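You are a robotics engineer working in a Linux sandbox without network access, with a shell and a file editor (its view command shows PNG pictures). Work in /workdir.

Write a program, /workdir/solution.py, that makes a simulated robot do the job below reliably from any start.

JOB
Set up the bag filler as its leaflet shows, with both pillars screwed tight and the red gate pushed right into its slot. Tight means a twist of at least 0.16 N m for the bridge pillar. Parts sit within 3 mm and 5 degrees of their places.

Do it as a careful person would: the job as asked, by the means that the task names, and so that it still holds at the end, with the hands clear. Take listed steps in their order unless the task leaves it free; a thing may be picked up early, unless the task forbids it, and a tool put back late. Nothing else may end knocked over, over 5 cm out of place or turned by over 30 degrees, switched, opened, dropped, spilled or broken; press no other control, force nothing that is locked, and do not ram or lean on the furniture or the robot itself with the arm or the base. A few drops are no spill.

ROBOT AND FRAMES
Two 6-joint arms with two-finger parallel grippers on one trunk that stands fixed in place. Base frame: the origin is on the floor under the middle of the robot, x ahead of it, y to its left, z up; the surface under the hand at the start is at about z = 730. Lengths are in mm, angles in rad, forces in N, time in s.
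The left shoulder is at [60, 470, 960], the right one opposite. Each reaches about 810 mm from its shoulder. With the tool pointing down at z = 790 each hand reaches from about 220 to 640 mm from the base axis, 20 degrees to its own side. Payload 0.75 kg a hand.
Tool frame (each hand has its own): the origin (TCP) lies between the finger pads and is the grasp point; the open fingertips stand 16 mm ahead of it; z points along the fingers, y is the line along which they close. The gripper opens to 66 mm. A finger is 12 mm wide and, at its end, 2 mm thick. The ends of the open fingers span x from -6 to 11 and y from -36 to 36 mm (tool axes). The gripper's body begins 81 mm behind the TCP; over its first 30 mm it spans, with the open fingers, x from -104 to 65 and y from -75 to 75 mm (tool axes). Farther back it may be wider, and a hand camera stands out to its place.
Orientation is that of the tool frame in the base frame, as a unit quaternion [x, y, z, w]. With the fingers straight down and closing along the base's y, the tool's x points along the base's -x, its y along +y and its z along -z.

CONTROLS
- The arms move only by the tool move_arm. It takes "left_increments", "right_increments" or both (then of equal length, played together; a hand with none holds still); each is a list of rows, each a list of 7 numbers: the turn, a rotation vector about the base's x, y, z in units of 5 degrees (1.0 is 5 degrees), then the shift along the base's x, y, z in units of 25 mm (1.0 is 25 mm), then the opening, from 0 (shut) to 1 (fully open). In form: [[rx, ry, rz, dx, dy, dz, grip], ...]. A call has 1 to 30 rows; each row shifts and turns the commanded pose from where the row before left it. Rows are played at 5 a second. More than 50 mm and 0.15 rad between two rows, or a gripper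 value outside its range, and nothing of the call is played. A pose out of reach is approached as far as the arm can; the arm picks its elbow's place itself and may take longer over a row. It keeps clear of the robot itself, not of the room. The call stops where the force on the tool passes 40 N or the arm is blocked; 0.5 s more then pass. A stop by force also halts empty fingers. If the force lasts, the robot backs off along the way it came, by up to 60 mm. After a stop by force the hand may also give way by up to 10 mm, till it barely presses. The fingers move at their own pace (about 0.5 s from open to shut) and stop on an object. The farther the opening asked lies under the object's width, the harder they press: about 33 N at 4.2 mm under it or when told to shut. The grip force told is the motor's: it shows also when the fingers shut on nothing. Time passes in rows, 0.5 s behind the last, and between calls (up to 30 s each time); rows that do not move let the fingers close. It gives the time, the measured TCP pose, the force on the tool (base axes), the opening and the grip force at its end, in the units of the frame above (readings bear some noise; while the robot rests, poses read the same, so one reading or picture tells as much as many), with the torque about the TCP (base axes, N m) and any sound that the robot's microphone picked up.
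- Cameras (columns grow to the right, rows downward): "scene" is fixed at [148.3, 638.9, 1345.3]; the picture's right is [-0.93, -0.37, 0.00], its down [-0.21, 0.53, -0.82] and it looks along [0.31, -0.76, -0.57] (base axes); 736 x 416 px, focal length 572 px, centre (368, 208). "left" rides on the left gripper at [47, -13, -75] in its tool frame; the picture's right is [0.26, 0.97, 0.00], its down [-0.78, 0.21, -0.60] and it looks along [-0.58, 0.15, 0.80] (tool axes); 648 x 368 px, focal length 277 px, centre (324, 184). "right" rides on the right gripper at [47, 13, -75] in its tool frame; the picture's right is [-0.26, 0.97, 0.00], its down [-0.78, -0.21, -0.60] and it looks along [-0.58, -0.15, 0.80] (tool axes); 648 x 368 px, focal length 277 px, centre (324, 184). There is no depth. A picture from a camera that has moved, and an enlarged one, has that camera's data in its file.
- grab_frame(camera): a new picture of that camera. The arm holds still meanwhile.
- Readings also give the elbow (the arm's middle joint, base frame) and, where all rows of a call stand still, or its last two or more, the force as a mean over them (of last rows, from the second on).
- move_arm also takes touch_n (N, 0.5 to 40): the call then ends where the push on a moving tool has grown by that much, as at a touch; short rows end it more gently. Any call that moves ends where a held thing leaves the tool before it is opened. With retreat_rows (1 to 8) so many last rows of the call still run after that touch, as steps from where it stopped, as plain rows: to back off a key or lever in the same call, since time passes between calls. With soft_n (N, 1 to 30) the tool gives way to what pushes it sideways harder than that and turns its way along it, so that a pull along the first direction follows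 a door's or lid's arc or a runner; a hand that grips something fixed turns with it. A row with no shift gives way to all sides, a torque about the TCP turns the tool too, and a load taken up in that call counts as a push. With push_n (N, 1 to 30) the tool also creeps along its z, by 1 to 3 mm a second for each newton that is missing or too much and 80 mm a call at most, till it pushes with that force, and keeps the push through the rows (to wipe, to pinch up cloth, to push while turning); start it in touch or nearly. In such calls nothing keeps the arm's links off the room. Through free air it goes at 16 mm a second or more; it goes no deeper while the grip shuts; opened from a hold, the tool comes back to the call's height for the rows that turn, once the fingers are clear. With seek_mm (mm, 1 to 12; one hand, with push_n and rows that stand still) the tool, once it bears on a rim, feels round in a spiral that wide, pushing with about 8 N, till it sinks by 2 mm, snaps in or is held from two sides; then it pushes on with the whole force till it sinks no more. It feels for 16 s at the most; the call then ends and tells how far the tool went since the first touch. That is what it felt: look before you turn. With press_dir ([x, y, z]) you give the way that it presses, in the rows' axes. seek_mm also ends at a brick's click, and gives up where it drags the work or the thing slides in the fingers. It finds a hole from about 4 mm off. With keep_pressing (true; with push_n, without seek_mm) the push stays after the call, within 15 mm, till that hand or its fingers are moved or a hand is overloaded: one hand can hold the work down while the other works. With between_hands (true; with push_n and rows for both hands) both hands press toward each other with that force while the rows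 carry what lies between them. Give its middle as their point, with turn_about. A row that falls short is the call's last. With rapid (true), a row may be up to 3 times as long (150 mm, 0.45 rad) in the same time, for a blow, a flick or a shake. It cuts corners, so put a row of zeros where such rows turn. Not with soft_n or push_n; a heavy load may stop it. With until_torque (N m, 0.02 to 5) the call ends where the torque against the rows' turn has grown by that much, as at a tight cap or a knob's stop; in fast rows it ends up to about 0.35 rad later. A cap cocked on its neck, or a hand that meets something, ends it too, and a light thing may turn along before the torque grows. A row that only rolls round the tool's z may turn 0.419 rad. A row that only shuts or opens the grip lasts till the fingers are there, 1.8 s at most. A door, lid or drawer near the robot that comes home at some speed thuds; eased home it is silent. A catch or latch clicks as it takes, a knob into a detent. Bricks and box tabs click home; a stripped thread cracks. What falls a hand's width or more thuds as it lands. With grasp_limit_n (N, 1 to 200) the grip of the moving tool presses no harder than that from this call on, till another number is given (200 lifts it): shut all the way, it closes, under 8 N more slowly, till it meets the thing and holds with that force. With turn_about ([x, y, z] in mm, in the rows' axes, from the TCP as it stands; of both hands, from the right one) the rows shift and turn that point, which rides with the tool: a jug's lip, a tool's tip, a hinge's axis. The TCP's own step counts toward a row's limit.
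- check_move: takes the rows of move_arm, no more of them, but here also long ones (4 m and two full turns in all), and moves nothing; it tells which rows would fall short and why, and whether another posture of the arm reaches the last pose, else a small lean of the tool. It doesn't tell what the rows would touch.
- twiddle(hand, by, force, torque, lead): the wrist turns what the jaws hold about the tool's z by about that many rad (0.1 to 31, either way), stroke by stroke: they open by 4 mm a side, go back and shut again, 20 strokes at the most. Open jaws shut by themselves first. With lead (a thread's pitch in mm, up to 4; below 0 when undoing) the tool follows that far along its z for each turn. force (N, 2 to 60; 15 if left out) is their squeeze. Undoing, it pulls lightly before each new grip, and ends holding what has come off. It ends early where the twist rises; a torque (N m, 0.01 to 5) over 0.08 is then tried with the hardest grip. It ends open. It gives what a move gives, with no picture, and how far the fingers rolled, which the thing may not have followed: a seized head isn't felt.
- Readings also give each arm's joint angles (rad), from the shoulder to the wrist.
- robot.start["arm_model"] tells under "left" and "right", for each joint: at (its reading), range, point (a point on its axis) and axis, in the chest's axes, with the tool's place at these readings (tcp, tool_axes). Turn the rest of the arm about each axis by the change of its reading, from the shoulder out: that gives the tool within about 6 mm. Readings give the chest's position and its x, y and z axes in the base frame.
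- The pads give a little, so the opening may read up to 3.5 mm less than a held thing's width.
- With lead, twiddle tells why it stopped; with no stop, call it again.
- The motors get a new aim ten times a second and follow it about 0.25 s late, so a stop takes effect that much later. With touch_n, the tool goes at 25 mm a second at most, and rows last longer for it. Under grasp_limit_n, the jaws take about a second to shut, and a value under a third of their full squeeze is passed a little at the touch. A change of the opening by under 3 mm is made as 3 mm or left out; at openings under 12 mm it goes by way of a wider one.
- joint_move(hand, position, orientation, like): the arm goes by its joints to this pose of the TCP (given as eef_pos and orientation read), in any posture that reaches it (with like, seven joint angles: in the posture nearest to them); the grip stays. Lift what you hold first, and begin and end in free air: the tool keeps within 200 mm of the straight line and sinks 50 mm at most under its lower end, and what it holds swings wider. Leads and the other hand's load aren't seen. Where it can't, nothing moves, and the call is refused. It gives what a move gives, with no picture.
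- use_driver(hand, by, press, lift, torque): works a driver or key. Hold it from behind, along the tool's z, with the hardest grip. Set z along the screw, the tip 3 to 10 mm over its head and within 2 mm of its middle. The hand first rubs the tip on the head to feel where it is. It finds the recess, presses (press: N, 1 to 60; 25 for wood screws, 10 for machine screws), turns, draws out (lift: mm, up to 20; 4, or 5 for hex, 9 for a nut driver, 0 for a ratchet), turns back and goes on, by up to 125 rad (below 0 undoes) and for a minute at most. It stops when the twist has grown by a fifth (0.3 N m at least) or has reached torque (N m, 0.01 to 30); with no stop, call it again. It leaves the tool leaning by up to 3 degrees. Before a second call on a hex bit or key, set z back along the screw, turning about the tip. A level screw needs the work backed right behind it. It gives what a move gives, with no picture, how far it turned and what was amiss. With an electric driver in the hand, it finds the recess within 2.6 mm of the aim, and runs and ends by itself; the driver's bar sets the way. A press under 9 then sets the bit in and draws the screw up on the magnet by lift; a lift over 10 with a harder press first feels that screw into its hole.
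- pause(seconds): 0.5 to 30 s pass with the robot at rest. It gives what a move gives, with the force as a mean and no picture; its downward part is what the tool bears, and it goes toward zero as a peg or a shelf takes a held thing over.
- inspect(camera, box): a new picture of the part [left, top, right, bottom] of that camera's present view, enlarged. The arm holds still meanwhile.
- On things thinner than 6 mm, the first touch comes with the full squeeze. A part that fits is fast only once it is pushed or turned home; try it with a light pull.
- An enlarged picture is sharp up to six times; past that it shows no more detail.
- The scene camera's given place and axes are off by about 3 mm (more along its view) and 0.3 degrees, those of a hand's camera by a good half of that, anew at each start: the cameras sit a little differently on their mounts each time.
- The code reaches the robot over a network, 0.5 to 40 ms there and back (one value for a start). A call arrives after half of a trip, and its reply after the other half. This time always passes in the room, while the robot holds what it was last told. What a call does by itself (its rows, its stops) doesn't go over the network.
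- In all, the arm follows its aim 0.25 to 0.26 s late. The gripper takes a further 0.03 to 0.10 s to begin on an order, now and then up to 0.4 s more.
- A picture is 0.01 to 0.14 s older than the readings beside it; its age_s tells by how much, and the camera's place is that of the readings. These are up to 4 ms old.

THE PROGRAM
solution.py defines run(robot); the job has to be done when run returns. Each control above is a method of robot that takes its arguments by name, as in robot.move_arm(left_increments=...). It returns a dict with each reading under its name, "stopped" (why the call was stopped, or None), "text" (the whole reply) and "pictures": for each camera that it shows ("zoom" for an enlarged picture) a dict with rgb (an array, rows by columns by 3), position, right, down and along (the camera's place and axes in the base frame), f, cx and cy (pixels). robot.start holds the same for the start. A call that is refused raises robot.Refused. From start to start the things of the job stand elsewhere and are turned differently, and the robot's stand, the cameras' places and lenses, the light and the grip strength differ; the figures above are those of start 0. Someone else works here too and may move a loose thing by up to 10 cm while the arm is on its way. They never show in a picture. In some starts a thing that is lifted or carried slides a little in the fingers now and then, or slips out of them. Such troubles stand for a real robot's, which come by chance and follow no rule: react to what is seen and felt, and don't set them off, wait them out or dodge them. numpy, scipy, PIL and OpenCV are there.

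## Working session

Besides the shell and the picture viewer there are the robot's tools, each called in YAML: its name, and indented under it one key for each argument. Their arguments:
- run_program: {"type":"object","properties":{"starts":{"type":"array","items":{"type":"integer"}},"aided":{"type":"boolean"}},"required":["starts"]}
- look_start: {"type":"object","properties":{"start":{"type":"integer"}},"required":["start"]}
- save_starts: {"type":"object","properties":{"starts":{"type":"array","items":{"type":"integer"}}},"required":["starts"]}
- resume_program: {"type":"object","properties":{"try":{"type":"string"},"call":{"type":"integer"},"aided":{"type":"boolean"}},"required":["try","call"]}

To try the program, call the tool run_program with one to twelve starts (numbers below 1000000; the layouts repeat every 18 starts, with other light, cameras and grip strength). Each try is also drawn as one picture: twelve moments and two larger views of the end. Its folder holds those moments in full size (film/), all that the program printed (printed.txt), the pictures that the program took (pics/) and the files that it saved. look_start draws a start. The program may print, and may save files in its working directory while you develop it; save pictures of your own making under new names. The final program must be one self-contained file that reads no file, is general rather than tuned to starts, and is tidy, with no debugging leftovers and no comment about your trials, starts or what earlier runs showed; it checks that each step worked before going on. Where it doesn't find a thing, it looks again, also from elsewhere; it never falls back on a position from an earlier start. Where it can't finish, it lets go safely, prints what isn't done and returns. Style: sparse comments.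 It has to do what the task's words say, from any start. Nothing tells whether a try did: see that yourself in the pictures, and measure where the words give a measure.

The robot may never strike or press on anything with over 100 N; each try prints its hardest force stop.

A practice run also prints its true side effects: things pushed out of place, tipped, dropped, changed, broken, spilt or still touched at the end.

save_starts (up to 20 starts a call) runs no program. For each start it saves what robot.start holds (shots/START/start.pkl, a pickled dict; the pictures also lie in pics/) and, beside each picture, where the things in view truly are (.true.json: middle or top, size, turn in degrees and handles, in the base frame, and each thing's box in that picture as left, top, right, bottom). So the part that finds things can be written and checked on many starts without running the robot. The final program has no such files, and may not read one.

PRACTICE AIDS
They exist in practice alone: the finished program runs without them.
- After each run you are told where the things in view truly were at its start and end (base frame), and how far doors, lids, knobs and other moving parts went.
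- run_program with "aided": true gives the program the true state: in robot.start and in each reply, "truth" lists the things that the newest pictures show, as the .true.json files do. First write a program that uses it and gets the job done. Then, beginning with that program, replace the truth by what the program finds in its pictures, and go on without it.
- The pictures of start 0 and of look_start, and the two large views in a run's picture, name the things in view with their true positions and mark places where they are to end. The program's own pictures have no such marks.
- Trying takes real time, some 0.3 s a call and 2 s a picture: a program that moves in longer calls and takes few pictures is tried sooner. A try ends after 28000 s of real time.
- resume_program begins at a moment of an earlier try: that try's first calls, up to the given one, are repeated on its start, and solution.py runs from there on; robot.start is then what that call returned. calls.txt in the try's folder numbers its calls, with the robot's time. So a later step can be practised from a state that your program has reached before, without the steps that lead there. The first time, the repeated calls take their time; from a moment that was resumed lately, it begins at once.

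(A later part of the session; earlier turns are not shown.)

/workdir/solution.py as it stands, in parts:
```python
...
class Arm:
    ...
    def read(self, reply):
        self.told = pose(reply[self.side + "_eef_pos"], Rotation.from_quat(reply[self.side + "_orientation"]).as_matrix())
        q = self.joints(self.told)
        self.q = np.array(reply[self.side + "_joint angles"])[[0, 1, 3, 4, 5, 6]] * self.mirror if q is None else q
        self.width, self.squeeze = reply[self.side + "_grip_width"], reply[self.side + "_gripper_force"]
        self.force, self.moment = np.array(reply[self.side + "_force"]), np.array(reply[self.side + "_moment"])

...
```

```bash
cd /workdir && for r in $(ls runs | sed 's/_start.*//' | uniq | grep -E '^0[3-7]'); do n=$(ls -d runs/${r}_* | wc -l); ok=$(cat runs/${r}_*/printed.txt | grep -c "is set up"); nd=$(cat runs/${r}_*/printed.txt | grep -c "Not done"); drv=$(head -3 $(ls -d runs/${r}_* | head -1)/solution.py | tr '\n' ' ' | cut -c1-70); [ $((ok+nd)) -gt 0 ] && echo "$r n=$n ok=$ok nd=$nd | $drv"; done; grep -H "Not done" runs/0[3-7]*/printed.txt | sed 's/Not done:.*(/(/' | cut -c1-120; echo; diff tmp/job_x.py tmp/job_v10.py | head -90; diff tmp/plan_x.py tmp/plan_v10.py | head -80
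```

```text
042 n=4 ok=0 nd=4 | import sys; sys.path.insert(0,'/workdir') from mon import * def run(ro
044 n=8 ok=7 nd=0 | import sys; sys.path.insert(0,'/workdir') from mon import * def run(ro
046 n=12 ok=11 nd=1 | import sys; sys.path.insert(0,'/workdir') from mon import * def run(ro
056 n=2 ok=2 nd=0 | """Sets up the bag filler: pillars, cup, bridge, gate, hopper and cove
057 n=12 ok=11 nd=1 | import sys; sys.path.insert(0,'/workdir') from mon import * def run(ro
058 n=12 ok=11 nd=1 | import sys; sys.path.insert(0,'/workdir') from mon import * def run(ro
059 n=12 ok=11 nd=1 | import sys; sys.path.insert(0,'/workdir') from mon import * def run(ro
062 n=12 ok=12 nd=0 | import sys; sys.path.insert(0,'/workdir') from mon import * def run(ro
063 n=12 ok=12 nd=0 | import sys; sys.path.insert(0,'/workdir') from mon import * def run(ro
064 n=8 ok=3 nd=5 | import sys; sys.path.insert(0,'/workdir') from inject import * install
065 n=6 ok=0 nd=6 | import sys; sys.path.insert(0,'/workdir') from inject import * install
066 n=6 ok=4 nd=2 | import sys; sys.path.insert(0,'/workdir') from inject import * install
067 n=12 ok=12 nd=0 | import sys; sys.path.insert(0,'/workdir') from mon import * def run(ro
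068 n=12 ok=12 nd=0 | """Sets up the bag filler: pillars, cup, bridge, gate, hopper and cove
069 n=4 ok=4 nd=0 | import sys; sys.path.insert(0,'/workdir') from undo import * install()
070 n=4 ok=4 nd=0 | import sys; sys.path.insert(0,'/workdir') from undo import * install()
071 n=12 ok=12 nd=0 | import sys; sys.path.insert(0,'/workdir') from undo import * install()
073 n=12 ok=10 nd=2 | import sys; sys.path.insert(0,'/workdir') from inject import * install
074 n=12 ok=11 nd=1 | """Sets up the bag filler: pillars, cup, bridge, gate, hopper and cove
runs/042_start0/printed.txt:(the bridge has moved).
runs/042_start2/printed.txt:(the bridge has moved).
runs/042_start6/printed.txt:(the bridge has moved).
runs/042_start7/printed.txt:(the bridge has moved).
runs/046_start14/printed.txt:(not found: gate).
runs/057_start22/printed.txt:(no arm can carry the cover to its place).
runs/058_start38/printed.txt:(not found: bridge).
runs/059_start51/printed.txt:(no arm can carry the pillar to its place).
runs/064_start2/printed.txt:(no arm can carry the pillar to its place).
runs/064_start4/printed.txt:(no arm can carry the pillar to its place).
runs/064_start6/printed.txt:(no arm can carry the pillar to its place).
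runs/064_start7/printed.txt:(no arm can carry the pillar to its place).
runs/064_start9/printed.txt:(no arm can carry the pillar to its place).
runs/065_start0/printed.txt:(no arm can carry the pillar to its place).
runs/065_start1/printed.txt:(no arm can carry the pillar to its place).
runs/065_start3/printed.txt:(not found: pillar).
runs/065_start4/printed.txt:(no arm can carry the pillar to its place).
runs/065_start7/printed.txt:(no arm can carry the pillar to its place).
runs/065_start9/printed.txt:(the pillar is no longer where it was).
runs/066_start2/printed.txt:(not found: hopper).
runs/066_start6/printed.txt:(no arm can carry the hopper to its place).
runs/073_start10/printed.txt:(not found: pillar).
runs/073_start6/printed.txt:(not found: pillar).
runs/074_start114/printed.txt:(not found: pillar).

243a244
>         if part.last is not None and part is self.hopper:
245c246
<             for T in likely_places(views, part, BOARD_TOP, others, 12, lying=True) if part.name in LYING else []:
---
>             for T in likely_places(views, part, BOARD_TOP, others, 12, lying=True):
427c428
<         """Sets the held part down on the nearest free spot that the hand can get to."""
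---
>         """Stands the held part on the nearest free spot that the hand can get to."""
429,430c430
<         spots = free_spots(part, self.board, things, lying=part.name in LYING and arm.hold[2, 2] > -.5)
<         for spot in sorted(spots, key=lambda T: np.linalg.norm(T[:2, 3] - part.T[:2, 3])):
---
>         for spot in sorted(free_spots(part, self.board, things), key=lambda T: np.linalg.norm(T[:2, 3] - part.T[:2, 3])):
7c7
< Grip = namedtuple("Grip", "point heading width opening tilts", defaults=[range(0, 43, 6)])
---
> Grip = namedtuple("Grip", "point heading width opening")
14,15d13
< FALLEN_GRIPS = dict(pillar=[Grip((-4.5, 0, 52), 0, 24, 44, range(42, 139, 12))],
<                     hopper=[Grip((0, 0, 14), 0, 36, 54, range(66, 115, 6))])
91,97c89,94
<     best, grips, easiest = Stage(bound, *[None] * 5), GRIPS[thing.name], 0
<     if fallen(start):
<         grips, easiest = grips + FALLEN_GRIPS.get(thing.name, []), (tip_of(start) + tip_of(end)) / 2
<     for grip in grips:
<         for tilt in np.radians(grip.tilts):
<             tool, lean = tool_on(grip, tilt), ((tilt - easiest) / .42) ** 2
<             for arm in arms:
---
>     best = Stage(bound, *[None] * 5)
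>     for tilt in np.radians(np.arange(0, 43, 6)):
>         lean = ((tilt - fallen(start) * tip_of(start) / 2) / .42) ** 2
>         for arm in arms:
>             for grip in GRIPS[thing.name]:
>                 tool = tool_on(grip, tilt)
106,107c103,104
< def free_spots(thing, board, things, lying):
<     """Poses in which a part can be stood on the board, or laid down with its top toward the robot."""
---
> def free_spots(thing, board, things):
>     """Poses in which a part can be set down on the board."""
110c107
<     if thing.name == "hopper" and not lying:
---
>     if thing.name == "hopper":
112,115c109,111
<     rest, yaws, step = (LYING[thing.name][1], np.radians(range(90, 271, 45)), 40) if lying else (np.eye(4), [0], 20)
<     shadow = apply(rest, part_points(thing.name)[::3]) * [1, 1, 0] + EZ * 19
<     spots = [board.T @ flat(x, y, 0, yaw) for x, y in grid((-115, -225), (115, 225), step) for yaw in yaws]
<     return [T @ rest for T in spots if clearance(apply(T, shadow), things) > 18.5]
---
>     outline_ = part_points(thing.name)[::3] * [1, 1, 0] + EZ * 19
>     spots = [board.T @ flat(x, y, 0) for x, y in grid((-115, -225), (115, 225), 20)]
>     return [T for T in spots if clearance(apply(T, outline_), things) > 18.5]
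123,124c119
<         lying = thing.name in LYING and fallen(thing.T)
<         spots = sorted(free_spots(thing, board, things, lying),
---
>         spots = sorted(free_spots(thing, board, things),
128c123
<             if len(tried) < (40 if lying else 8) and all(np.linalg.norm(spot[:3, 3] - other) > 35 for other in tried):
---
>             if len(tried) < 8 and all(np.linalg.norm(spot[:3, 3] - other) > 35 for other in tried):
```

```bash
cd /workdir && cat inject.py; sed -n 1,140p vis.py
```

```text
"""dev driver: lets one kind of part fall once, then goes on with the job"""
from mon import *
def install(names,upto=None,off=(1,6),up=(0,14),tries=5,only=False):
    lift=Job.lift; todo=set(names)
    def f(job,arm):
        lift(job,arm)
        if arm.held.name in todo:
            todo.discard(arm.held.name); rng=np.random.default_rng(int(abs(job.board.T[0,3]*1000))%100000)
            a=rng.uniform(0,7); r=rng.uniform(*off)
            arm.go(in_reach(arm,pose((r*np.cos(a),r*np.sin(a),rng.uniform(*up)))@arm.pose),8)
            w=arm.width; arm.play([arm.order],[(w+5)/66]); arm.play([arm.order]*3); arm.set_grip(0); arm.play([arm.order]*8)
            log('** DROPPED',arm.held.name); raise Trouble('injected drop')
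    Job.lift=f
    att=Job.attempt; Job.attempt=lambda job,*a: att(job,*a,tries=tries)
    if only: Job.screw=lambda job,p,stud: None
    if upto:
        steps=Job.steps; Job.steps=lambda job: steps(job)[:upto]+steps(job)[-1:]
def go(robot):
    try: J.run(start(robot))
    except: log(traceback.format_exc())
    class R: robot=S['robot']
    truth(R); log('END')
import cv2
import numpy as np
from scipy.spatial.transform import Rotation

EX, EY, EZ = np.eye(3)


def unit(v):
    return v / (np.linalg.norm(v, axis=-1, keepdims=True) + 1e-12)


def rot(v):
    return cv2.Rodrigues(np.asarray(v, float))[0]


def rotvec(R):
    return Rotation.from_matrix(R).as_rotvec()


def pose(p=(0, 0, 0), R=None):
    T = np.eye(4)
    T[:3, 3] = p
    if R is not None:
        T[:3, :3] = R
    return T


def flat(x, y, z, yaw=0.0):
    return pose((x, y, z), rot(EZ * yaw))


def inv(T):
    return np.linalg.inv(T)


def apply(T, P):
    return np.asarray(P) @ T[:3, :3].T + T[:3, 3]


def nudge(T, d):
    """T shifted by d[:3] and turned by d[3:] about its own origin, in the outer axes."""
    return pose(T[:3, 3] + d[:3], rot(d[3:]) @ T[:3, :3])


def gap(A, B):
    """The nudge that takes B to A."""
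    return np.r_[A[:3, 3] - B[:3, 3], rotvec(A[:3, :3] @ B[:3, :3].T)]


def yaw_of(T):
    return np.arctan2(T[1, 0], T[0, 0])


BLUE, RED, YELLOW, WOOD, GREY, METAL, WHITE = range(7)
# Each colour is told from its surroundings by one mix of red, green and blue.
MIX = np.array([[-1, 0, 1], [1, -1, 0], [.5, .5, -1], [1, 0, -1], [-1, 0, 1], [.6, .6, .6], [.6, .6, .6]], float)


class Box:
    def __init__(self, colour, lo, hi, round_by=0.0, lower_edges=True):
        self.colour, self.round, self.lower_edges = colour, round_by, lower_edges
        self.lo, self.hi = np.array(lo, float), np.array(hi, float)

    def edges(self, eye, step):
        lo, hi = self.lo + self.round, self.hi - self.round
        out = []
        for a in range(3):
            b, c = (a + 1) % 3, (a + 2) % 3
            n = int(np.clip((hi[a] - lo[a]) / step, 2, 60))
            along = lo[a] + (hi[a] - lo[a]) * (np.arange(n) + .7) / (n + .4)
            for sb in (-1, 1):
                for sc in (-1, 1):
                    if not self.lower_edges and ((b == 2 and sb < 0) or (c == 2 and sc < 0)):
                        continue
                    P = np.zeros((n, 3))
                    P[:, a], P[:, b], P[:, c] = along, (hi if sb > 0 else lo)[b], (hi if sc > 0 else lo)[c]
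                    facing = int(sb * (eye[b] - P[0, b]) > self.round) + int(sc * (eye[c] - P[0, c]) > self.round)
                    if facing == 0 or (facing == 2 and self.round > .6):
                        continue
                    T = np.tile(np.eye(3)[a], (n, 1))
                    corner = sb * np.eye(3)[b] + sc * np.eye(3)[c]
                    N = unit(np.cross(T[0], P[0] - eye))
                    N = N * np.sign(N @ corner + 1e-9)
                    P += self.round * (N if facing == 1 else corner * .7)
                    out.append((P, T, np.tile(N, (n, 1)), np.full(n, facing == 1)))
        return out

    def hides(self, P, eye, shrink):
        d = eye - P
        d = np.where(np.abs(d) < 1e-9, 1e-9, d)
        shrink = shrink + (self.round * .45 if shrink > 0 else 0)
        t1, t2 = (self.lo + shrink - P) / d, (self.hi - shrink - P) / d
        return np.maximum(np.minimum(t1, t2).max(1), 0) < np.minimum(np.maximum(t1, t2).min(1), 1)

    def distance(self, P):
        d = np.maximum(self.lo - P, P - self.hi)
        return np.linalg.norm(np.maximum(d, 0), axis=1) + np.minimum(d.max(1), 0)


class Lathe:
    """A turned solid: (radius, height) pairs from the bottom up, and further circles on its top."""

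    def __init__(self, colour, profile, at=(0, 0), circles=(), smooth=(), solid=True):
        self.colour, self.profile, self.circles = colour, np.array(profile, float).reshape(-1, 2), circles
        self.at, self.smooth, self.solid = np.array([at[0], at[1], 0.0]), smooth, solid

    def edges(self, eye, step):
        eye = eye - self.at
        out = []

        def ring(r, z):
            n = int(np.clip(2 * np.pi * r / step, 12, 90))
            a = np.arange(n) * 2 * np.pi / n
            U = np.c_[np.cos(a), np.sin(a), 0 * a]
            return U, U * r + EZ * z, np.cross(EZ, U)

        for r, z in self.circles:
            U, P, T = ring(r, z)
            out.append((P + self.at, T, U, np.zeros(len(P), bool)))
        if not len(self.profile):
            return out
        d = np.diff(self.profile, axis=0)
        normals = np.vstack([[0, -1], unit(np.c_[d[:, 1], -d[:, 0]]), [0, 1]])
        for i, (r, z) in enumerate(self.profile):
            U, P, T = ring(r, z)
            n0, n1 = (U * n[0] + EZ * n[1] for n in normals[i:i + 2])
            facing = sum((((eye - P) * n).sum(1) > 0).astype(int) for n in (n0, n1))
            keep = facing == 1 if i in self.smooth else facing > 0
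            out.append((P[keep] + self.at, T[keep], (n0 + n1)[keep], facing[keep] == 1))
        for (r0, z0), (r1, z1), (nr, nz) in zip(self.profile, self.profile[1:], normals[1:]):
            c = (r0 * nr - (eye[2] - z0) * nz) / (nr * np.hypot(*eye[:2]) + 1e-9) if nr > .2 else 2
            n = int(np.hypot(r1 - r0, z1 - z0) / step + .5)
            if abs(c) < .98 and n:
                for a in np.arctan2(eye[1], eye[0]) + np.array([-1, 1]) * np.arccos(c):
                    u = np.array([np.cos(a), np.sin(a), 0])
                    A, B = u * r0 + EZ * z0, u * r1 + EZ * z1
                    P = A + np.outer((np.arange(n) + .5) / n, B - A)
                    out.append((P + self.at, np.tile(unit(B - A), (n, 1)), np.tile(u * nr + EZ * nz, (n, 1)), np.ones(n, bool)))
        return out
```

```bash
cd /workdir && cat so.py | head -40; python3 so.py 2>&1 | tail -40 | cut -c1-190
```

```text
import glob,re
n=0;rows=[]
for f in sorted(glob.glob('runs/0[3-9]*/mon.txt')):
    s=open(f).read()
    if 'DROPPED' in s or 'PICK cover' not in s and 'left the' not in s: continue
    n+=1; L=s.split('\n'); part=None
    for i,l in enumerate(L):
        m=re.search(r'PICK (\w+)',l)
        if m: part=m[1]
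        if '!!' in l and re.search('left the|slipped|slid',l):
            t=next((x for x in L[i:i+4] if 'TRUTH' in x),'')
            t=' ; '.join(x.strip() for x in t.split('TRUTH')[-1].split('|') if part in x)
            print(f.split('/')[1],part,re.sub(r'.*Trouble ','',l)[:60].replace('the right arm was stopped: ','').replace('the left arm was stopped: ',''),'|',t, 'DONE' if 'confirm cover' in s else 'FAIL')
print(n)
044_start7 pillar the pillar slid in the fingers | pillar [500, 66] y-8 t0 z739 ; pillar [461, -218] y-39 t0 z755 DONE
046_start17 hopper the hopper has left the hand | hopper [461, -98] y-11 t1 z847 DONE
046_start18 pillar the pillar slid in the fingers | pillar [500, 165] y-3 t0 z739 ; pillar [500, 105] y0 t0 z739 DONE
057_start27 bridge stopped in row 6 (right hand): th | bridge [302, -104] y-15 t0 z741 DONE
058_start41 pillar the pillar slid in the fingers | pillar [334, 57] y-18 t0 z739 ; pillar [550, 105] y0 t0 z739 DONE
058_start41 pillar the pillar slid in the fingers | pillar [333, 57] y-16 t0 z739 ; pillar [550, 105] y0 t0 z739 DONE
059_start51 pillar stopped in row 4 (left hand): the  | pillar [560, 89] y21 t41 z744 ; pillar [550, 55] y0 t0 z739 FAIL
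062_start63 pillar the pillar slid in the fingers | pillar [500, 116] y9 t0 z739 ; pillar [461, -167] y-89 t0 z755 DONE
062_start68 pillar the pillar slid in the fingers | pillar [550, 215] y0 t0 z739 ; pillar [549, 155] y-9 t0 z739 DONE
063_start74 pillar the pillar slid in the fingers | pillar [500, 115] y0 t0 z739 ; pillar [501, 55] y3 t0 z739 DONE
067_start82 bridge stopped in row 1 (right hand): th | bridge [376, -52] y2 t0 z741 DONE
067_start85 bridge stopped in row 8 (right hand): th | bridge [317, -100] y0 t0 z741 DONE
067_start91 pillar stopped in row 8 (left hand): the  | pillar [571, 157] y3 t31 z743 ; pillar [550, 105] y0 t0 z739 DONE
106
```

```bash
cd /workdir && sed -n 140,500p vis.py
```

```text
    def hides(self, P, eye, shrink):
        hit = np.zeros(len(P), bool)
        if not self.solid:
            return hit
        P, d = P - self.at, eye - P
        dz = np.where(np.abs(d[:, 2]) < 1e-9, 1e-9, d[:, 2])
        for (r0, z0), (r1, z1) in zip(self.profile, self.profile[1:]):
            if z1 - z0 < 1:
                continue
            k = (r1 - r0) / (z1 - z0)
            ta, tb = (z0 + shrink - P[:, 2]) / dz, (z1 - shrink - P[:, 2]) / dz
            lo, hi = np.maximum(np.minimum(ta, tb), 0), np.minimum(np.maximum(ta, tb), 1)
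            r, dr = r0 - shrink + k * (P[:, 2] - z0), k * dz
            a = (d[:, :2] ** 2).sum(1) - dr ** 2
            b = (P[:, :2] * d[:, :2]).sum(1) - r * dr
            c = (P[:, :2] ** 2).sum(1) - r ** 2
            for t in (lo, hi, np.clip(-b / np.where(np.abs(a) < 1e-9, 1e-9, a), lo, hi)):
                hit |= (lo < hi) & (a * t * t + 2 * b * t + c < 0)
        return hit

    def distance(self, P):
        if not len(self.profile):
            return np.full(len(P), 1e3)
        r, z = np.hypot(*(P - self.at)[:, :2].T), P[:, 2]
        best = np.full(len(P), 1e3)
        for (r0, z0), (r1, z1) in zip(self.profile, self.profile[1:]):
            if z1 > z0:
                side = (r - np.interp(z, (z0, z1), (r0, r1))) * (z1 - z0) / np.hypot(r1 - r0, z1 - z0)
                d = np.c_[side, np.maximum(z0 - z, z - z1)]
                best = np.minimum(best, np.linalg.norm(np.maximum(d, 0), axis=1) + np.minimum(d.max(1), 0))
        return best


class Thing:
    def __init__(self, name, shape, T=None):
        self.name, self.shape, self.T, self.last = name, shape, T, None
        self.round = isinstance(shape[0], Lathe)

    def distance(self, P):
        P = apply(inv(self.T), P)
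        return np.min([solid.distance(P) for solid in self.shape], axis=0)


class Picture:
    def __init__(self, data):
        self.rgb = np.asarray(data["rgb"]).astype(np.float32)
        self.f, self.centre = float(data["f"]), np.array([data["cx"], data["cy"]], float) - .5
        axes = np.array([data["right"], data["down"], data["along"]], float).T
        self.told = pose(data["position"], Rotation.from_matrix(axes).as_matrix())
        self.size = np.array(self.rgb.shape[1::-1])
        self.soft = cv2.GaussianBlur(self.rgb, (0, 0), .7)
        self.blocked = np.zeros(self.rgb.shape[:2], np.uint8)

    def project(self, C):
        return C[..., :2] / np.maximum(C[..., 2:], 1e-3) * self.f + self.centre

    def sample(self, image, uv):
        uv = uv.astype(np.float32)
        return cv2.remap(image, uv[..., 0], uv[..., 1], cv2.INTER_LINEAR, borderMode=cv2.BORDER_REPLICATE)


def outline(pic, cam, thing, others, spacing=5.0):
    """Points on those edges of a thing that the picture should show."""
    rel = inv(cam) @ thing.T
    eye = inv(rel)[:3, 3]
    parts = []
    for k, solid in enumerate(thing.shape):
        if solid.colour is None:
            continue
        middle = (solid.lo + solid.hi) / 2 if isinstance(solid, Box) else solid.at + EZ * 20
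        step = max(spacing * np.linalg.norm(eye - middle) / pic.f, .6)
        parts += [(*e, np.full(len(e[0]), solid.colour), np.full(len(e[0]), k)) for e in solid.edges(eye, step)]
    P, T, N, rim, colour, index = (np.concatenate(x) for x in zip(*parts))
    C = apply(rel, P)
    uv = pic.project(C)
    keep = (C[:, 2] > 15) & (uv > 3).all(1) & (uv < pic.size - 4).all(1)
    keep[keep] = pic.blocked[uv[keep, 1].astype(int), uv[keep, 0].astype(int)] == 0
    for other in [thing] + [o for o in others if o is not thing and o.T is not None]:
        to = inv(other.T) @ thing.T
        for solid in other.shape:
            if keep.any():
                keep[keep] = ~solid.hides(apply(to, P[keep]), apply(to, eye), .3)
    P, T, N, rim, colour, index, C, uv = (x[keep] for x in (P, T, N, rim, colour, index, C, uv))
    t = unit(pic.project(C + .1 * T @ rel[:3, :3].T) - uv)
    n = np.c_[t[:, 1], -t[:, 0]]
    n *= np.where(((pic.project(C + .1 * N @ rel[:3, :3].T) - uv) * n).sum(1) < 0, -1, 1)[:, None]
    return dict(P=P, uv=uv, n=n, rim=rim, colour=colour, index=index)


def edge_strength(pic, E, offsets):
    """How much of an edge lies at each offset along each point's normal."""
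    n = E["n"][:, None]
    t = n[..., ::-1] * [1, -1]
    at = E["uv"][:, None] + n * offsets[None, :, None]
    slope = sum(pic.sample(pic.soft, at + t * k - n * .75) - pic.sample(pic.soft, at + t * k + n * .75) for k in (-1.3, 0, 1.3)) / 3
    own = (slope * MIX[E["colour"]][:, None]).sum(2)
    any_edge = np.linalg.norm(slope, axis=2) * .6
    coloured = (E["colour"] < METAL)[:, None]
    return np.where(coloured & E["rim"][:, None], np.maximum(own, 0), any_edge)


def find_edges(pic, E, reach):
    """The offset of the likeliest edge from each point, and a weight for it."""
    if not len(E["uv"]):
        return np.zeros(0), np.zeros(0)
    step = .5 if reach < 7 else 1.0
    offsets = np.arange(-reach, reach + .01, step)
    S = edge_strength(pic, E, offsets)
    peak = np.zeros(S.shape, bool)
    peak[:, 1:-1] = (S[:, 1:-1] >= S[:, :-2]) & (S[:, 1:-1] > S[:, 2:])
    score = np.where(peak, S / (S + 12), 0) * np.exp(-(offsets / reach) ** 2)
    k = np.clip(score.argmax(1), 1, len(offsets) - 2)
    i = np.arange(len(k))
    a, b, c = S[i, k - 1], S[i, k], S[i, k + 1]
    shift = offsets[k] + step * np.clip(.5 * (a - c) / np.minimum(a - 2 * b + c, -1e-6), -.5, .5)
    return shift, np.where(peak[i, k] & (b > 2.5), b * b / (b * b + 50), 0)


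def pixel_slopes(pic, cam, W, n, about):
    """How far world points move along their normals in the picture per nudge about a point."""
    C = apply(inv(cam), W)
    g = np.c_[n, -(n * C[:, :2]).sum(1) / C[:, 2]] * (pic.f / C[:, 2:]) @ cam[:3, :3].T
    return np.c_[g, np.cross(W - about, g)]


BOARD_TOP, BASE_TOP, STUD_TOP, STUD_Y = 739.0, 16.0, 28.0, 68.0
SHAPES = dict(
    board=[Box(GREY, (-159.5, -269.5, -1), (159.5, 269.5, 0)), Box(WOOD, (80, 135, 0), (120, 235, 16)),
           Box(WOOD, (60, -220, 0), (120, -160, 20)),
           Box(WOOD, (-100, 40, 0), (-50, 50, 18), 1), Box(WOOD, (-100, -50, 0), (-50, -40, 18), 1),
           Box(WOOD, (-79, 203, 0), (-71, 253, 12), 1), Box(WOOD, (-34, 203, 0), (-26, 253, 12), 1)],
    base=[Box(BLUE, (-49.8, -94.8, 2.2), (49.8, 94.8, 16.2), 3), Lathe(BLUE, [(31, 16), (31, 23)], circles=[(27.6, 23)])]
    + [Lathe(METAL, [(4, 16), (4, 27), (3.1, 28)], at=(0, y), smooth=(1, 2)) for y in (-STUD_Y, STUD_Y)],
    pillar=[Lathe(METAL, [(12, 0), (12, 47), (12.1, 48), (12.1, 82)], smooth=(2,)),
            Lathe(METAL, [(6, 82), (6, 95.8), (4.5, 99)], smooth=(1,))],
    cup=[Lathe(METAL, [(25.5, 0), (25.4, 38)], circles=[(23.4, 38)])],
    bridge=[Box(BLUE, (-15, -83, 16), (15, 83, 31)), Box(BLUE, (-23, -23, 16.2), (23, 23, 38)),
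            Box(BLUE, (-33, -23, 16.2), (-22, 23, 20.7)), Lathe(BLUE, [], circles=[(15.5, 38)])]
    + [Lathe(BLUE, [], at=(0, y), circles=[(6.3, 31)]) for y in (-STUD_Y, STUD_Y)] + [Lathe(None, [(15, 0), (15, 16)])],
    gate=[Box(RED, (-29.5, -17, 0), (36.4, 17, 3)), Box(RED, (-37.4, -12, 0), (-29.4, 12, 24), 2.1)],
    hopper=[Lathe(WHITE, [(18, 12), (18, 20), (42, 52), (42, 70)], circles=[(39.1, 70)], smooth=(1, 2)),
            Lathe(None, [(15, 0), (15, 12)])],
    cover=[Lathe(YELLOW, [(43, 7), (43, 10)]), Lathe(YELLOW, [(10.8, 10), (11.7, 23), (11.5, 27), (9.9, 30)], smooth=(1, 2)),
           Lathe(None, [(38, 0), (38, 7)])])

# One finger as two convex pieces, in tool axes, with y counted outward from its pad.
FINGER = [np.array([(x, y, z) for x, z, ys in piece for y in ys], float) for piece in (
    [(10.5, 14, (0, 2.5)), (-1.5, 14, (0, 2.5)), (22, -44, (3.5, 20)), (-28, -44, (3.5, 20))],
    [(21, -42, (4, 21)), (29, -49, (4, 23)), (30, -56, (4, 25)), (27, -63, (4, 26)), (22, -66, (4, 27)),
     (-28, -44, (4, 21)), (-33, -62, (4, 26))])]


def mask_fingers(pic, mount, width):
    for side in (-1, 1):
        for piece in FINGER:
            P = (piece + EY * width / 2) * [1, side, 1]
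            hull = cv2.convexHull(pic.project(apply(inv(mount), P)).clip(-2e4, 2e4).astype(np.int32))
            cv2.fillConvexPoly(pic.blocked, hull, 1)
    grow = int(pic.f / 277 * 7) * 2 + 1
    pic.blocked = cv2.dilate(pic.blocked, np.ones((grow, grow), np.uint8))


def solve_robust(J, shift, weight, prior, pull, scale):
    x = np.zeros(J.shape[1])
    for _ in range(4):
        w = weight / (1 + ((shift - J @ x) / scale) ** 2) ** 2
        H = J.T @ (J * w[:, None])
        x = np.linalg.solve(H + prior, J.T @ (w * shift) + prior @ pull)
    return x, H


def slide_to_fit(pic, cam, things, others, reach):
    """Turns the camera so that the coloured outlines fall on the picture's edges."""
    Es = [outline(pic, cam, t, others, 9) for t in things]
    E = {k: np.concatenate([e[k] for e in Es]) for k in Es[0]}
    E = {k: v[E["rim"] & (E["colour"] < METAL)] for k, v in E.items()}
    if len(E["uv"]) < 15:
        return cam
    span = int(reach * 1.5) + 12
    S = edge_strength(pic, E, np.arange(-span, span + 1.0))
    S = cv2.GaussianBlur((S / (S + 15)).astype(np.float32), (9, 1), 1.5)
    grid = np.arange(-reach, reach + 1, 2.0)
    moves = np.array([(u, v, a) for u in grid for v in grid for a in np.linspace(-1, 1, 9) * reach / 600])
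    arm = E["uv"] - pic.centre
    ray = np.c_[arm / pic.f, np.ones(len(arm))]
    J = pixel_slopes(pic, np.eye(4), ray, E["n"], np.zeros(3))[:, 3:]
    turns = np.c_[-moves[:, 1] / pic.f, moves[:, 0] / pic.f, moves[:, 2]]
    k = np.clip(np.rint(J @ turns.T).astype(int) + span, 0, 2 * span)
    score = S[np.arange(len(S))[:, None], k].mean(0) * (1 - .1 * (moves[:, :2] ** 2).sum(1) / reach ** 2)
    return cam @ pose(R=rot(-turns[score.argmax()]))


def fit_camera(pics, cam, things, others, reaches, sigma, guess=None):
    """The camera's pose from things of known place, with the share of their edges that was found."""
    prior = np.diag(1 / np.repeat(sigma, 3) ** 2)
    guess = cam if guess is None else guess
    H, share, count = np.zeros((6, 6)), 0.0, 0
    for reach in reaches:
        rows = []
        for pic in pics:
            for thing in things:
                E = outline(pic, cam, thing, others)
                rows.append((-pixel_slopes(pic, cam, apply(thing.T, E["P"]), E["n"], cam[:3, 3]), *find_edges(pic, E, reach)))
        J, shift, weight = (np.concatenate(x) for x in zip(*rows))
        if len(shift) < 10:
            break
        x, H = solve_robust(J, shift, weight * .3, prior, gap(guess, cam), reach / 3)
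        cam = nudge(cam, x)
        good = (np.abs(shift - J @ x) < 1.2) & (weight > .2)
        share, count = good.mean(), good.sum()
    return cam, H, share, count


SCATTER = np.random.default_rng(0).normal(size=(6000, 6))


def shift_group(group, about, d):
    centre = apply(group[0].T, about)
    for thing in group:
        thing.T = nudge(pose(centre), d) @ pose(-centre) @ thing.T


def outlines(views, group, others, about, spacing):
    for pic, cam in views:
        for thing in group:
            E = outline(pic, cam, thing, others, spacing)
            if len(E["uv"]):
                yield pic, E, pixel_slopes(pic, cam, apply(thing.T, E["P"]), E["n"], apply(group[0].T, about))


def hunt(views, group, others, spread, about, span=45):
    """Tries many nudges at once and keeps the one that puts most of the outline on edges."""
    rows = [(J, edge_strength(pic, E, np.arange(-span, span + .1, .5))) for pic, E, J in outlines(views, group, others, about, 5)]
    if not rows:
        return
    J, S = (np.concatenate(x)[::sum(len(r[0]) for r in rows) // 300 + 1] for x in zip(*rows))
    S = np.pad(S * S / (S * S + 100), ((0, 0), (1, 1))).astype(np.float32)
    moves = np.vstack([np.zeros(6), SCATTER * spread])
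    for blur, shrink in ((4, .3), (2, .1), (1, 0)):
        k = np.clip(np.rint(2 * (J @ moves.T + span) + 1).astype(int), 0, S.shape[1] - 1)
        score = np.take_along_axis(cv2.GaussianBlur(S, (17, 1), blur), k, 1).mean(0)
        best = moves[np.argsort(score * (.004 * ((moves / spread) ** 2).sum(1) - 1))[:25]]
        moves = np.vstack([best, (best[:, None] + SCATTER[:150] * spread * shrink).reshape(-1, 6)])
    shift_group(group, about, best[0])


def fit_thing(views, thing, others, spread, about=(0, 0, 0), riders=()):
    """Moves a thing, with its riders, onto its edges in (picture, camera pose) views; gives the share and count found."""
    spread, group, guess = np.array(spread, float), [thing, *riders], thing.T @ pose(about)
    hunt(views, group, others, spread, about)
    if spread.max() > 3:
        hunt(views, group, others, spread / 3, about)
    for reach in (4, 2.5, 2):
        rows = [(J, *find_edges(pic, E, reach)) for pic, E, J in outlines(views, group, others, about, 4)]
        if sum(len(r[0]) for r in rows) < 6:
            return 0.0, 0
        J, shift, weight = (np.concatenate(x) for x in zip(*rows))
        x, _ = solve_robust(J, shift, weight * .3, np.diag(spread ** -2), gap(guess, thing.T @ pose(about)), reach / 3)
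        shift_group(group, about, x)
    good = (np.abs(shift - J @ x) < 1.2) & (weight > .2)
    return good.mean(), good.sum()


# The lines of a finger's silhouette, in the same terms, with the number of points to take on each.
FINGER_LINES = [((-13.8, 3.53, -20.3), (-1, -.04, 15.08), 14), ((-1, -.04, 15.08), (8.7, .09, 15.33), 4),
                ((9.04, 3.07, 13.35), (15.5, 16.5, -18.24), 12)]


def fit_mount(pic, mount, width):
    """Where the camera truly sits on the hand, from the dark outline of the fingers."""
    ends = [(np.array(a), np.array(b), (k + 1) / (n + 1)) for a, b, n in FINGER_LINES for k in range(n)]
    P = np.array([(a + (b - a) * t + EY * width / 2) * [1, side, 1] for side in (-1, 1) for a, b, t in ends])
    T = np.array([(b - a) * [1, side, 1] for side in (-1, 1) for a, b, t in ends])
    sides = np.repeat([-1, 1], len(ends))[:, None]
    grey, told = pic.soft.mean(2), mount
    prior = np.diag(1 / np.repeat([1.7, .003], 3) ** 2)
    for reach in (14, 9, 5, 3, 2):
        uv = pic.project(apply(inv(mount), P))
        n = unit(pic.project(apply(inv(mount), P + T * .01)) - uv)[:, ::-1] * [1, -1] * sides
        offsets = np.arange(-reach, reach + .01, .25)
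        out, near, inner = (pic.sample(grey, uv[:, None] + n[:, None] * (offsets + k)[:, None]) for k in (.75, -.75, -2.5))
        S = (out - near) * (inner < 120)
        x, _ = solve_robust(-pixel_slopes(pic, mount, P, n, mount[:3, 3]), offsets[S.argmax(1)], (S.max(1) > 10) * 2.0,
                            prior, gap(told, mount), reach / 3)
        mount = nudge(mount, x)
    return mount if np.mean((np.abs(offsets[S.argmax(1)]) < 1) & (S.max(1) > 10)) > .6 else None


TINTS = {BLUE: (-1, 0, 1), RED: (1, -1, 0), YELLOW: (0, 1, -1)}
# The height within each thing at which its footprint is the easiest to spot from above.
LEVELS = dict(base=12, pillar=81, cup=37, bridge=25, gate=1.5, hopper=69, cover=8.5)
# The same for a hopper on its side, and how it lies then.
LYING = 32, pose((-38, 0, 13.3), rot(EY * 1.1))


def tip_of(T):
    return np.arccos(np.clip(T[2, 2], -1, 1))


def fallen(T):
    return bool(tip_of(T) > .5)


def likely_places(views, thing, floor, others, count, lying=False, step=2.0):
    """Matches a thing's footprint against the pictures, warped to a view from above."""
    level, rest = LYING if lying else (LEVELS[thing.name], np.eye(4))
    colour, disc = thing.shape[0].colour, thing.round and not lying
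    X, Y = np.meshgrid(np.arange(140, 720, step), np.arange(-540, 440, step))
    W = np.dstack([X, Y, np.full(X.shape, floor + level)])

    def streaks(image):
        g = np.dstack([cv2.Sobel(image, cv2.CV_32F, *d) / 8 for d in ((1, 0), (0, 1))]) @ np.array([1, 1j])
        return g * g / (np.abs(g) ** 2 + 9)

    total, cover = np.zeros(X.shape, complex), np.full(X.shape, .3)
    for pic, cam in views:
        C = apply(inv(cam), W)
        uv = pic.project(C)
        seen = (C[..., 2] > 20) & (uv > 3).all(2) & (uv < pic.size - 4).all(2) & (pic.sample(pic.blocked, uv) == 0)
        rgb = pic.sample(pic.soft, uv)
        total += seen * (np.clip(rgb @ TINTS[colour] / (rgb.mean(2) + 20), 0, 1) if colour in TINTS else streaks(rgb.mean(2)))
        cover += seen
    taken = np.zeros(X.shape, bool)
    for other in others:
        if other.T is not None and other is not thing and (other.name in LEVELS or other.name == "leaflet"):
            at = np.dstack([X, Y, np.full(X.shape, other.T[2, 3] + LEVELS.get(other.name, 60))])
            taken |= other.distance(at.reshape(-1, 3)).reshape(X.shape) < 4
    image = total / cover * ~taken
    span = np.arange(-120, 121, step) if not thing.round else np.arange(-60, 61, step)
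    patch = np.dstack([*np.meshgrid(span, span), np.full((len(span),) * 2, level)])
    yaws = [0.0] if disc else np.radians(np.arange(-90, 270 if lying else 90, 7.5))
    scores = []
    for yaw in yaws:
        d = Thing("", thing.shape, flat(0, 0, 0, yaw) @ rest).distance(patch.reshape(-1, 3)).reshape(patch.shape[:2])
        if colour in TINTS:
            inside, around = d <= 0, (d > 4) & (d < 14)
            kernel = inside / inside.sum() - .7 * around / around.sum()
        else:
            kernel = np.conj(streaks(cv2.GaussianBlur((d <= 0) * np.float32(20), (0, 0), .7)))
        scores.append(cv2.filter2D(image.real, -1, kernel.real + 0.0, borderType=cv2.BORDER_CONSTANT)
                      - cv2.filter2D(image.imag, -1, kernel.imag + 0.0, borderType=cv2.BORDER_CONSTANT))
    best, turn = np.where(taken, -1, np.max(scores, axis=0)), np.argmax(scores, axis=0)
    places = []
    for _ in range(count):
        k = np.unravel_index(best.argmax(), best.shape)
        places += [flat(X[k], Y[k], floor, yaws[turn[k]] + half) @ rest for half in ([0] if disc else [0, np.pi])]
        best[np.hypot(X - X[k], Y - Y[k]) < 25] = -1
    return places
```

```bash
cd /workdir && python3 - <<'E'
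import glob,re
for f in sorted(glob.glob('runs/06[45]*/mon.txt')+glob.glob('runs/073*/mon.txt')):
    L=open(f).read().split('\n')
    i=next((k for k,l in enumerate(L) if 'DROPPED' in l),None)
    if i is None: continue
    t=next((x for x in L[i:] if 'TRUTH' in x),'')
    b=[x.strip() for x in t.split('TRUTH')[-1].split('|') if 'board' in x or 'base' in x][:1]
    p=[x.strip() for x in t.split('TRUTH')[-1].split('|') if 'pillar' in x and ' t0 ' not in x]
    if p: print(f.split('/')[1],b,p)
E
head -5 runs/065_start0/solution.py; head -5 runs/073_start6/solution.py;  cat dev.py | head -70; sed -n 80,120p mon.py; diff tmp/vis_x.py tmp/vis_v10.py
```

```text
064_start1 ['base [510, -50] y0 t0 z739'] ['pillar [545, 159] y-1 t1 z756']
064_start2 ['base [460, -100] y0 t0 z739'] ['pillar [589, 47] y85 t90 z730']
064_start4 ['base [510, 0] y0 t0 z739'] ['pillar [549, 162] y-3 t1 z755']
064_start6 ['base [510, -100] y0 t0 z739'] ['pillar [540, 86] y30 t46 z741', 'pillar [553, 54] y0 t3 z739']
064_start7 ['base [460, -150] y0 t0 z739'] ['pillar [560, 3] y-8 t111 z719']
065_start0 ['board [400, -50] y0 t0 z730'] ['pillar [292, 188] y85 t90 z735']
065_start1 ['board [450, -50] y0 t0 z730'] ['pillar [355, 188] y74 t90 z737']
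065_start3 ['board [400, 0] y0 t0 z730'] ['pillar [285, 212] y265 t90 z739']
065_start4 ['board [450, 0] y0 t0 z730'] ['pillar [337, 94] y240 t90 z736']
065_start7 ['board [400, -150] y0 t0 z730'] ['pillar [272, 26] y255 t90 z735']
065_start9 ['base [460, -100] y0 t0 z739'] ['pillar [449, 77] y-88 t90 z736']
073_start1 ['base [510, -50] y0 t0 z739'] ['pillar [551, 160] y-2 t1 z755']
073_start10 ['base [510, -50] y0 t0 z739'] ['pillar [662, 245] y141 t90 z727']
073_start11 ['base [460, -100] y0 t0 z739'] ['pillar [497, 59] y2 t1 z756']
073_start12 ['base [460, 0] y0 t0 z739'] ['pillar [496, 157] y-1 t1 z756']
073_start2 ['base [460, -100] y0 t0 z739'] ['pillar [503, 55] y2 t1 z755']
073_start3 ['base [460, 0] y0 t0 z739'] ['pillar [479, 147] y5 t31 z743']
073_start5 ['base [510, -50] y0 t0 z739'] ['pillar [550, 163] y-3 t3 z755']
073_start6 ['base [510, -100] y0 t0 z739'] ['pillar [643, 117] y-86 t90 z730']
073_start7 ['base [460, -150] y0 t0 z739'] ['pillar [503, 4] y0 t1 z755']
073_start8 ['base [510, -50] y0 t0 z739'] ['pillar [556, 168] y-3 t1 z755']
import sys; sys.path.insert(0,'/workdir')
from inject import *
install(['pillar'],2)
run=go
import sys; sys.path.insert(0,'/workdir')
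from inject import *
install(['pillar'],2,only=True)
run=go
import numpy as np, pickle
from scipy.spatial.transform import Rotation as Ro
np.set_printoptions(precision=2,suppress=True,linewidth=200)
class Log:
    def __init__(s,robot):
        s.r=robot; s.start=robot.start; s.Refused=robot.Refused; s.f=open('log.pkl','wb'); s.n=0
        s.put('start',{},robot.start)
    def put(s,name,k,r):
        pickle.dump((name,k,r),s.f); s.f.flush()
    def __getattr__(s,name):
        def f(**k):
            s.n+=1
            r=getattr(s.r,name)(**k); s.put(name,k,r)
            if name!='inspect': s.last=r
            return r
        return f
def load(p):
    out=[]
    with open(p,'rb') as f:
        while True:
            try: out.append(pickle.load(f))
            except EOFError: return out
D=Ro.from_quat([0,1,0,0])
class Simple:
    def __init__(s,robot):
        s.r=robot; st=robot.start
        s.cmd={h:[np.array(st[h+'_eef_pos']),Ro.from_quat(st[h+'_orientation'])] for h in('left','right')}
    def mv(s,h,p,R=None,g=1,n=None,quiet=True,**k):
        cmd=s.cmd
        p=np.array(p,float); R=cmd[h][1] if R is None else R
        d=p-cmd[h][0]; w=(R*cmd[h][1].inv()).as_rotvec()
        n=n or int(max(1,np.ceil(np.linalg.norm(d)/25),np.ceil(np.linalg.norm(w)/0.12)))
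        r=s.r.move_arm(**{h+'_increments':[list(w/n/np.radians(5))+list(d/n/25)+[g]]*n},**k)
        cmd[h]=[p,R]
        if not quiet or r['stopped']: print(h,p,'t',r['t'],'err',np.array(r[h+'_eef_pos'])-p,np.degrees((Ro.from_quat(r[h+'_orientation'])*R.inv()).as_rotvec()),'F',r[h+'_force'],r[h+'_moment'],r['stopped'])
        return r
def ori(az,tilt,roll=0):
    return Ro.from_euler('z',az,degrees=True)*Ro.from_euler('y',-tilt,degrees=True)*D*Ro.from_euler('z',roll,degrees=True)
def projp(pic,P):
    d=np.atleast_2d(P)-np.array(pic['position']); z=d@np.array(pic['along'])
    return np.c_[pic['cx']+pic['f']*(d@np.array(pic['right']))/z,pic['cy']+pic['f']*(d@np.array(pic['down']))/z]
def rayp(pic,u,v):
    return np.array(pic['along'])+np.array(pic['right'])*(u-pic['cx'])/pic['f']+np.array(pic['down'])*(v-pic['cy'])/pic['f']
def atz(pic,u,v,z):
    d=rayp(pic,u,v);o=np.array(pic['position']); return o+d*(z-o[2])/d[2]
        print('all done')
    except: log(traceback.format_exc())
    class R: robot=S['robot']
    truth(R); log('END')
for n in('mount','set_pillar','slide_gate','prepare','finish','lift','travel','bring','enter_slot'): wrap(Job,n)
def att_a(st,r,job,*a,**k): save(job)
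wrap(Job,'attempt',att_a)
wrap(J,'plan_strokes',lambda st,r,*a: log('STROKES',r[0].side,round(np.degrees(np.arccos(np.clip(-r[1][2,2],-1,1)))),np.degrees(r[2]),np.degrees(r[3])))
for n in('put','release','screw','survey'): wrap(Job,n,None,lambda *a,n=n,**k: log(n.upper()))
def zoom(job,arm,at,name,w=160):
    cam=arm.pose@arm.mount; C=apply(inv(cam),at); u,v=C[:2]/C[2]*277+[324,184]; h=w*368//648
    box=[int(np.clip(u-w/2,0,648-w)),int(np.clip(v-h/2,0,368-h))]; box+=[box[0]+w,box[1]+h]
    z=arm.picture(box); cv2.imwrite(name+'.png',z.rgb.astype(np.uint8)[...,::-1]); cv2.imwrite(name+'o.png',draw(z,cam,job.things())[...,::-1])
    pickle.dump((z,cam,[(t.name,t.T) for t in job.things()]),open(name+'.pkl','wb'))
def start(robot,n=0):
    S['robot']=Log(robot); S['robot'].n=n; return S['robot']
def save(job):
    r=job.robot; job.robot=None
    for a in job.arms: a.robot=None
    pickle.dump(job,open('state_%d.pkl'%r.n,'wb')); log('STATE',r.n)
    job.robot=r
    for a in job.arms: a.robot=r
def restore(robot,folder,n):
    job=pickle.load(open('/workdir/runs/%s/state_%d.pkl'%(folder,n),'rb')); job.robot=start(robot,n)
    for a in job.arms:
        a.robot=job.robot; a.going=getattr(a,'going',np.zeros(6))
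        if not hasattr(a,'lens'): a.lens=Picture(load('/workdir/runs/%s/log.pkl'%folder)[0][2]['pictures'][a.side])
    for t in [job.board,job.base,*job.parts]: t.shape=SHAPES[t.name]; t.last=getattr(t,'last',None)
    job.blind=getattr(job,'blind',0); job.hold_seen=False; job.stages=getattr(job,'stages',[])
    return job
class Replay(Log):
    def __init__(s,robot,folder,upto):
        s.old=load('/workdir/runs/%s/log.pkl'%folder)[:upto+1]; s.r=robot; s.start=s.old[0][2]; s.Refused=robot.Refused if robot else Exception
        s.f=open('log.pkl','wb'); s.n=0; s.put('start',{},s.start)
    def __getattr__(s,name):
        def f(**k):
            s.n+=1
            if s.n<len(s.old):
                assert s.old[s.n][0]==name,(s.n,name,s.old[s.n][0])
                k,r=s.old[s.n][1:]
            else: r=getattr(s.r,name)(**k)
432,433c432,433
< # The same for the parts that topple, and how they lie then.
< LYING = dict(pillar=(14, pose((-48, 0, 12), rot(EY * np.pi / 2))), hopper=(32, pose((-38, 0, 13.3), rot(EY * 1.1))))
---
> # The same for a hopper on its side, and how it lies then.
> LYING = 32, pose((-38, 0, 13.3), rot(EY * 1.1))
446c446
<     level, rest = LYING[thing.name] if lying else (LEVELS[thing.name], np.eye(4))
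---
>     level, rest = LYING if lying else (LEVELS[thing.name], np.eye(4))
```

```bash
cd /workdir && cmp solution.py tmp/final_v4.py && md5sum solution.py
```

```text
73aec416ef483860800aefdbebb5dca0  solution.py
```

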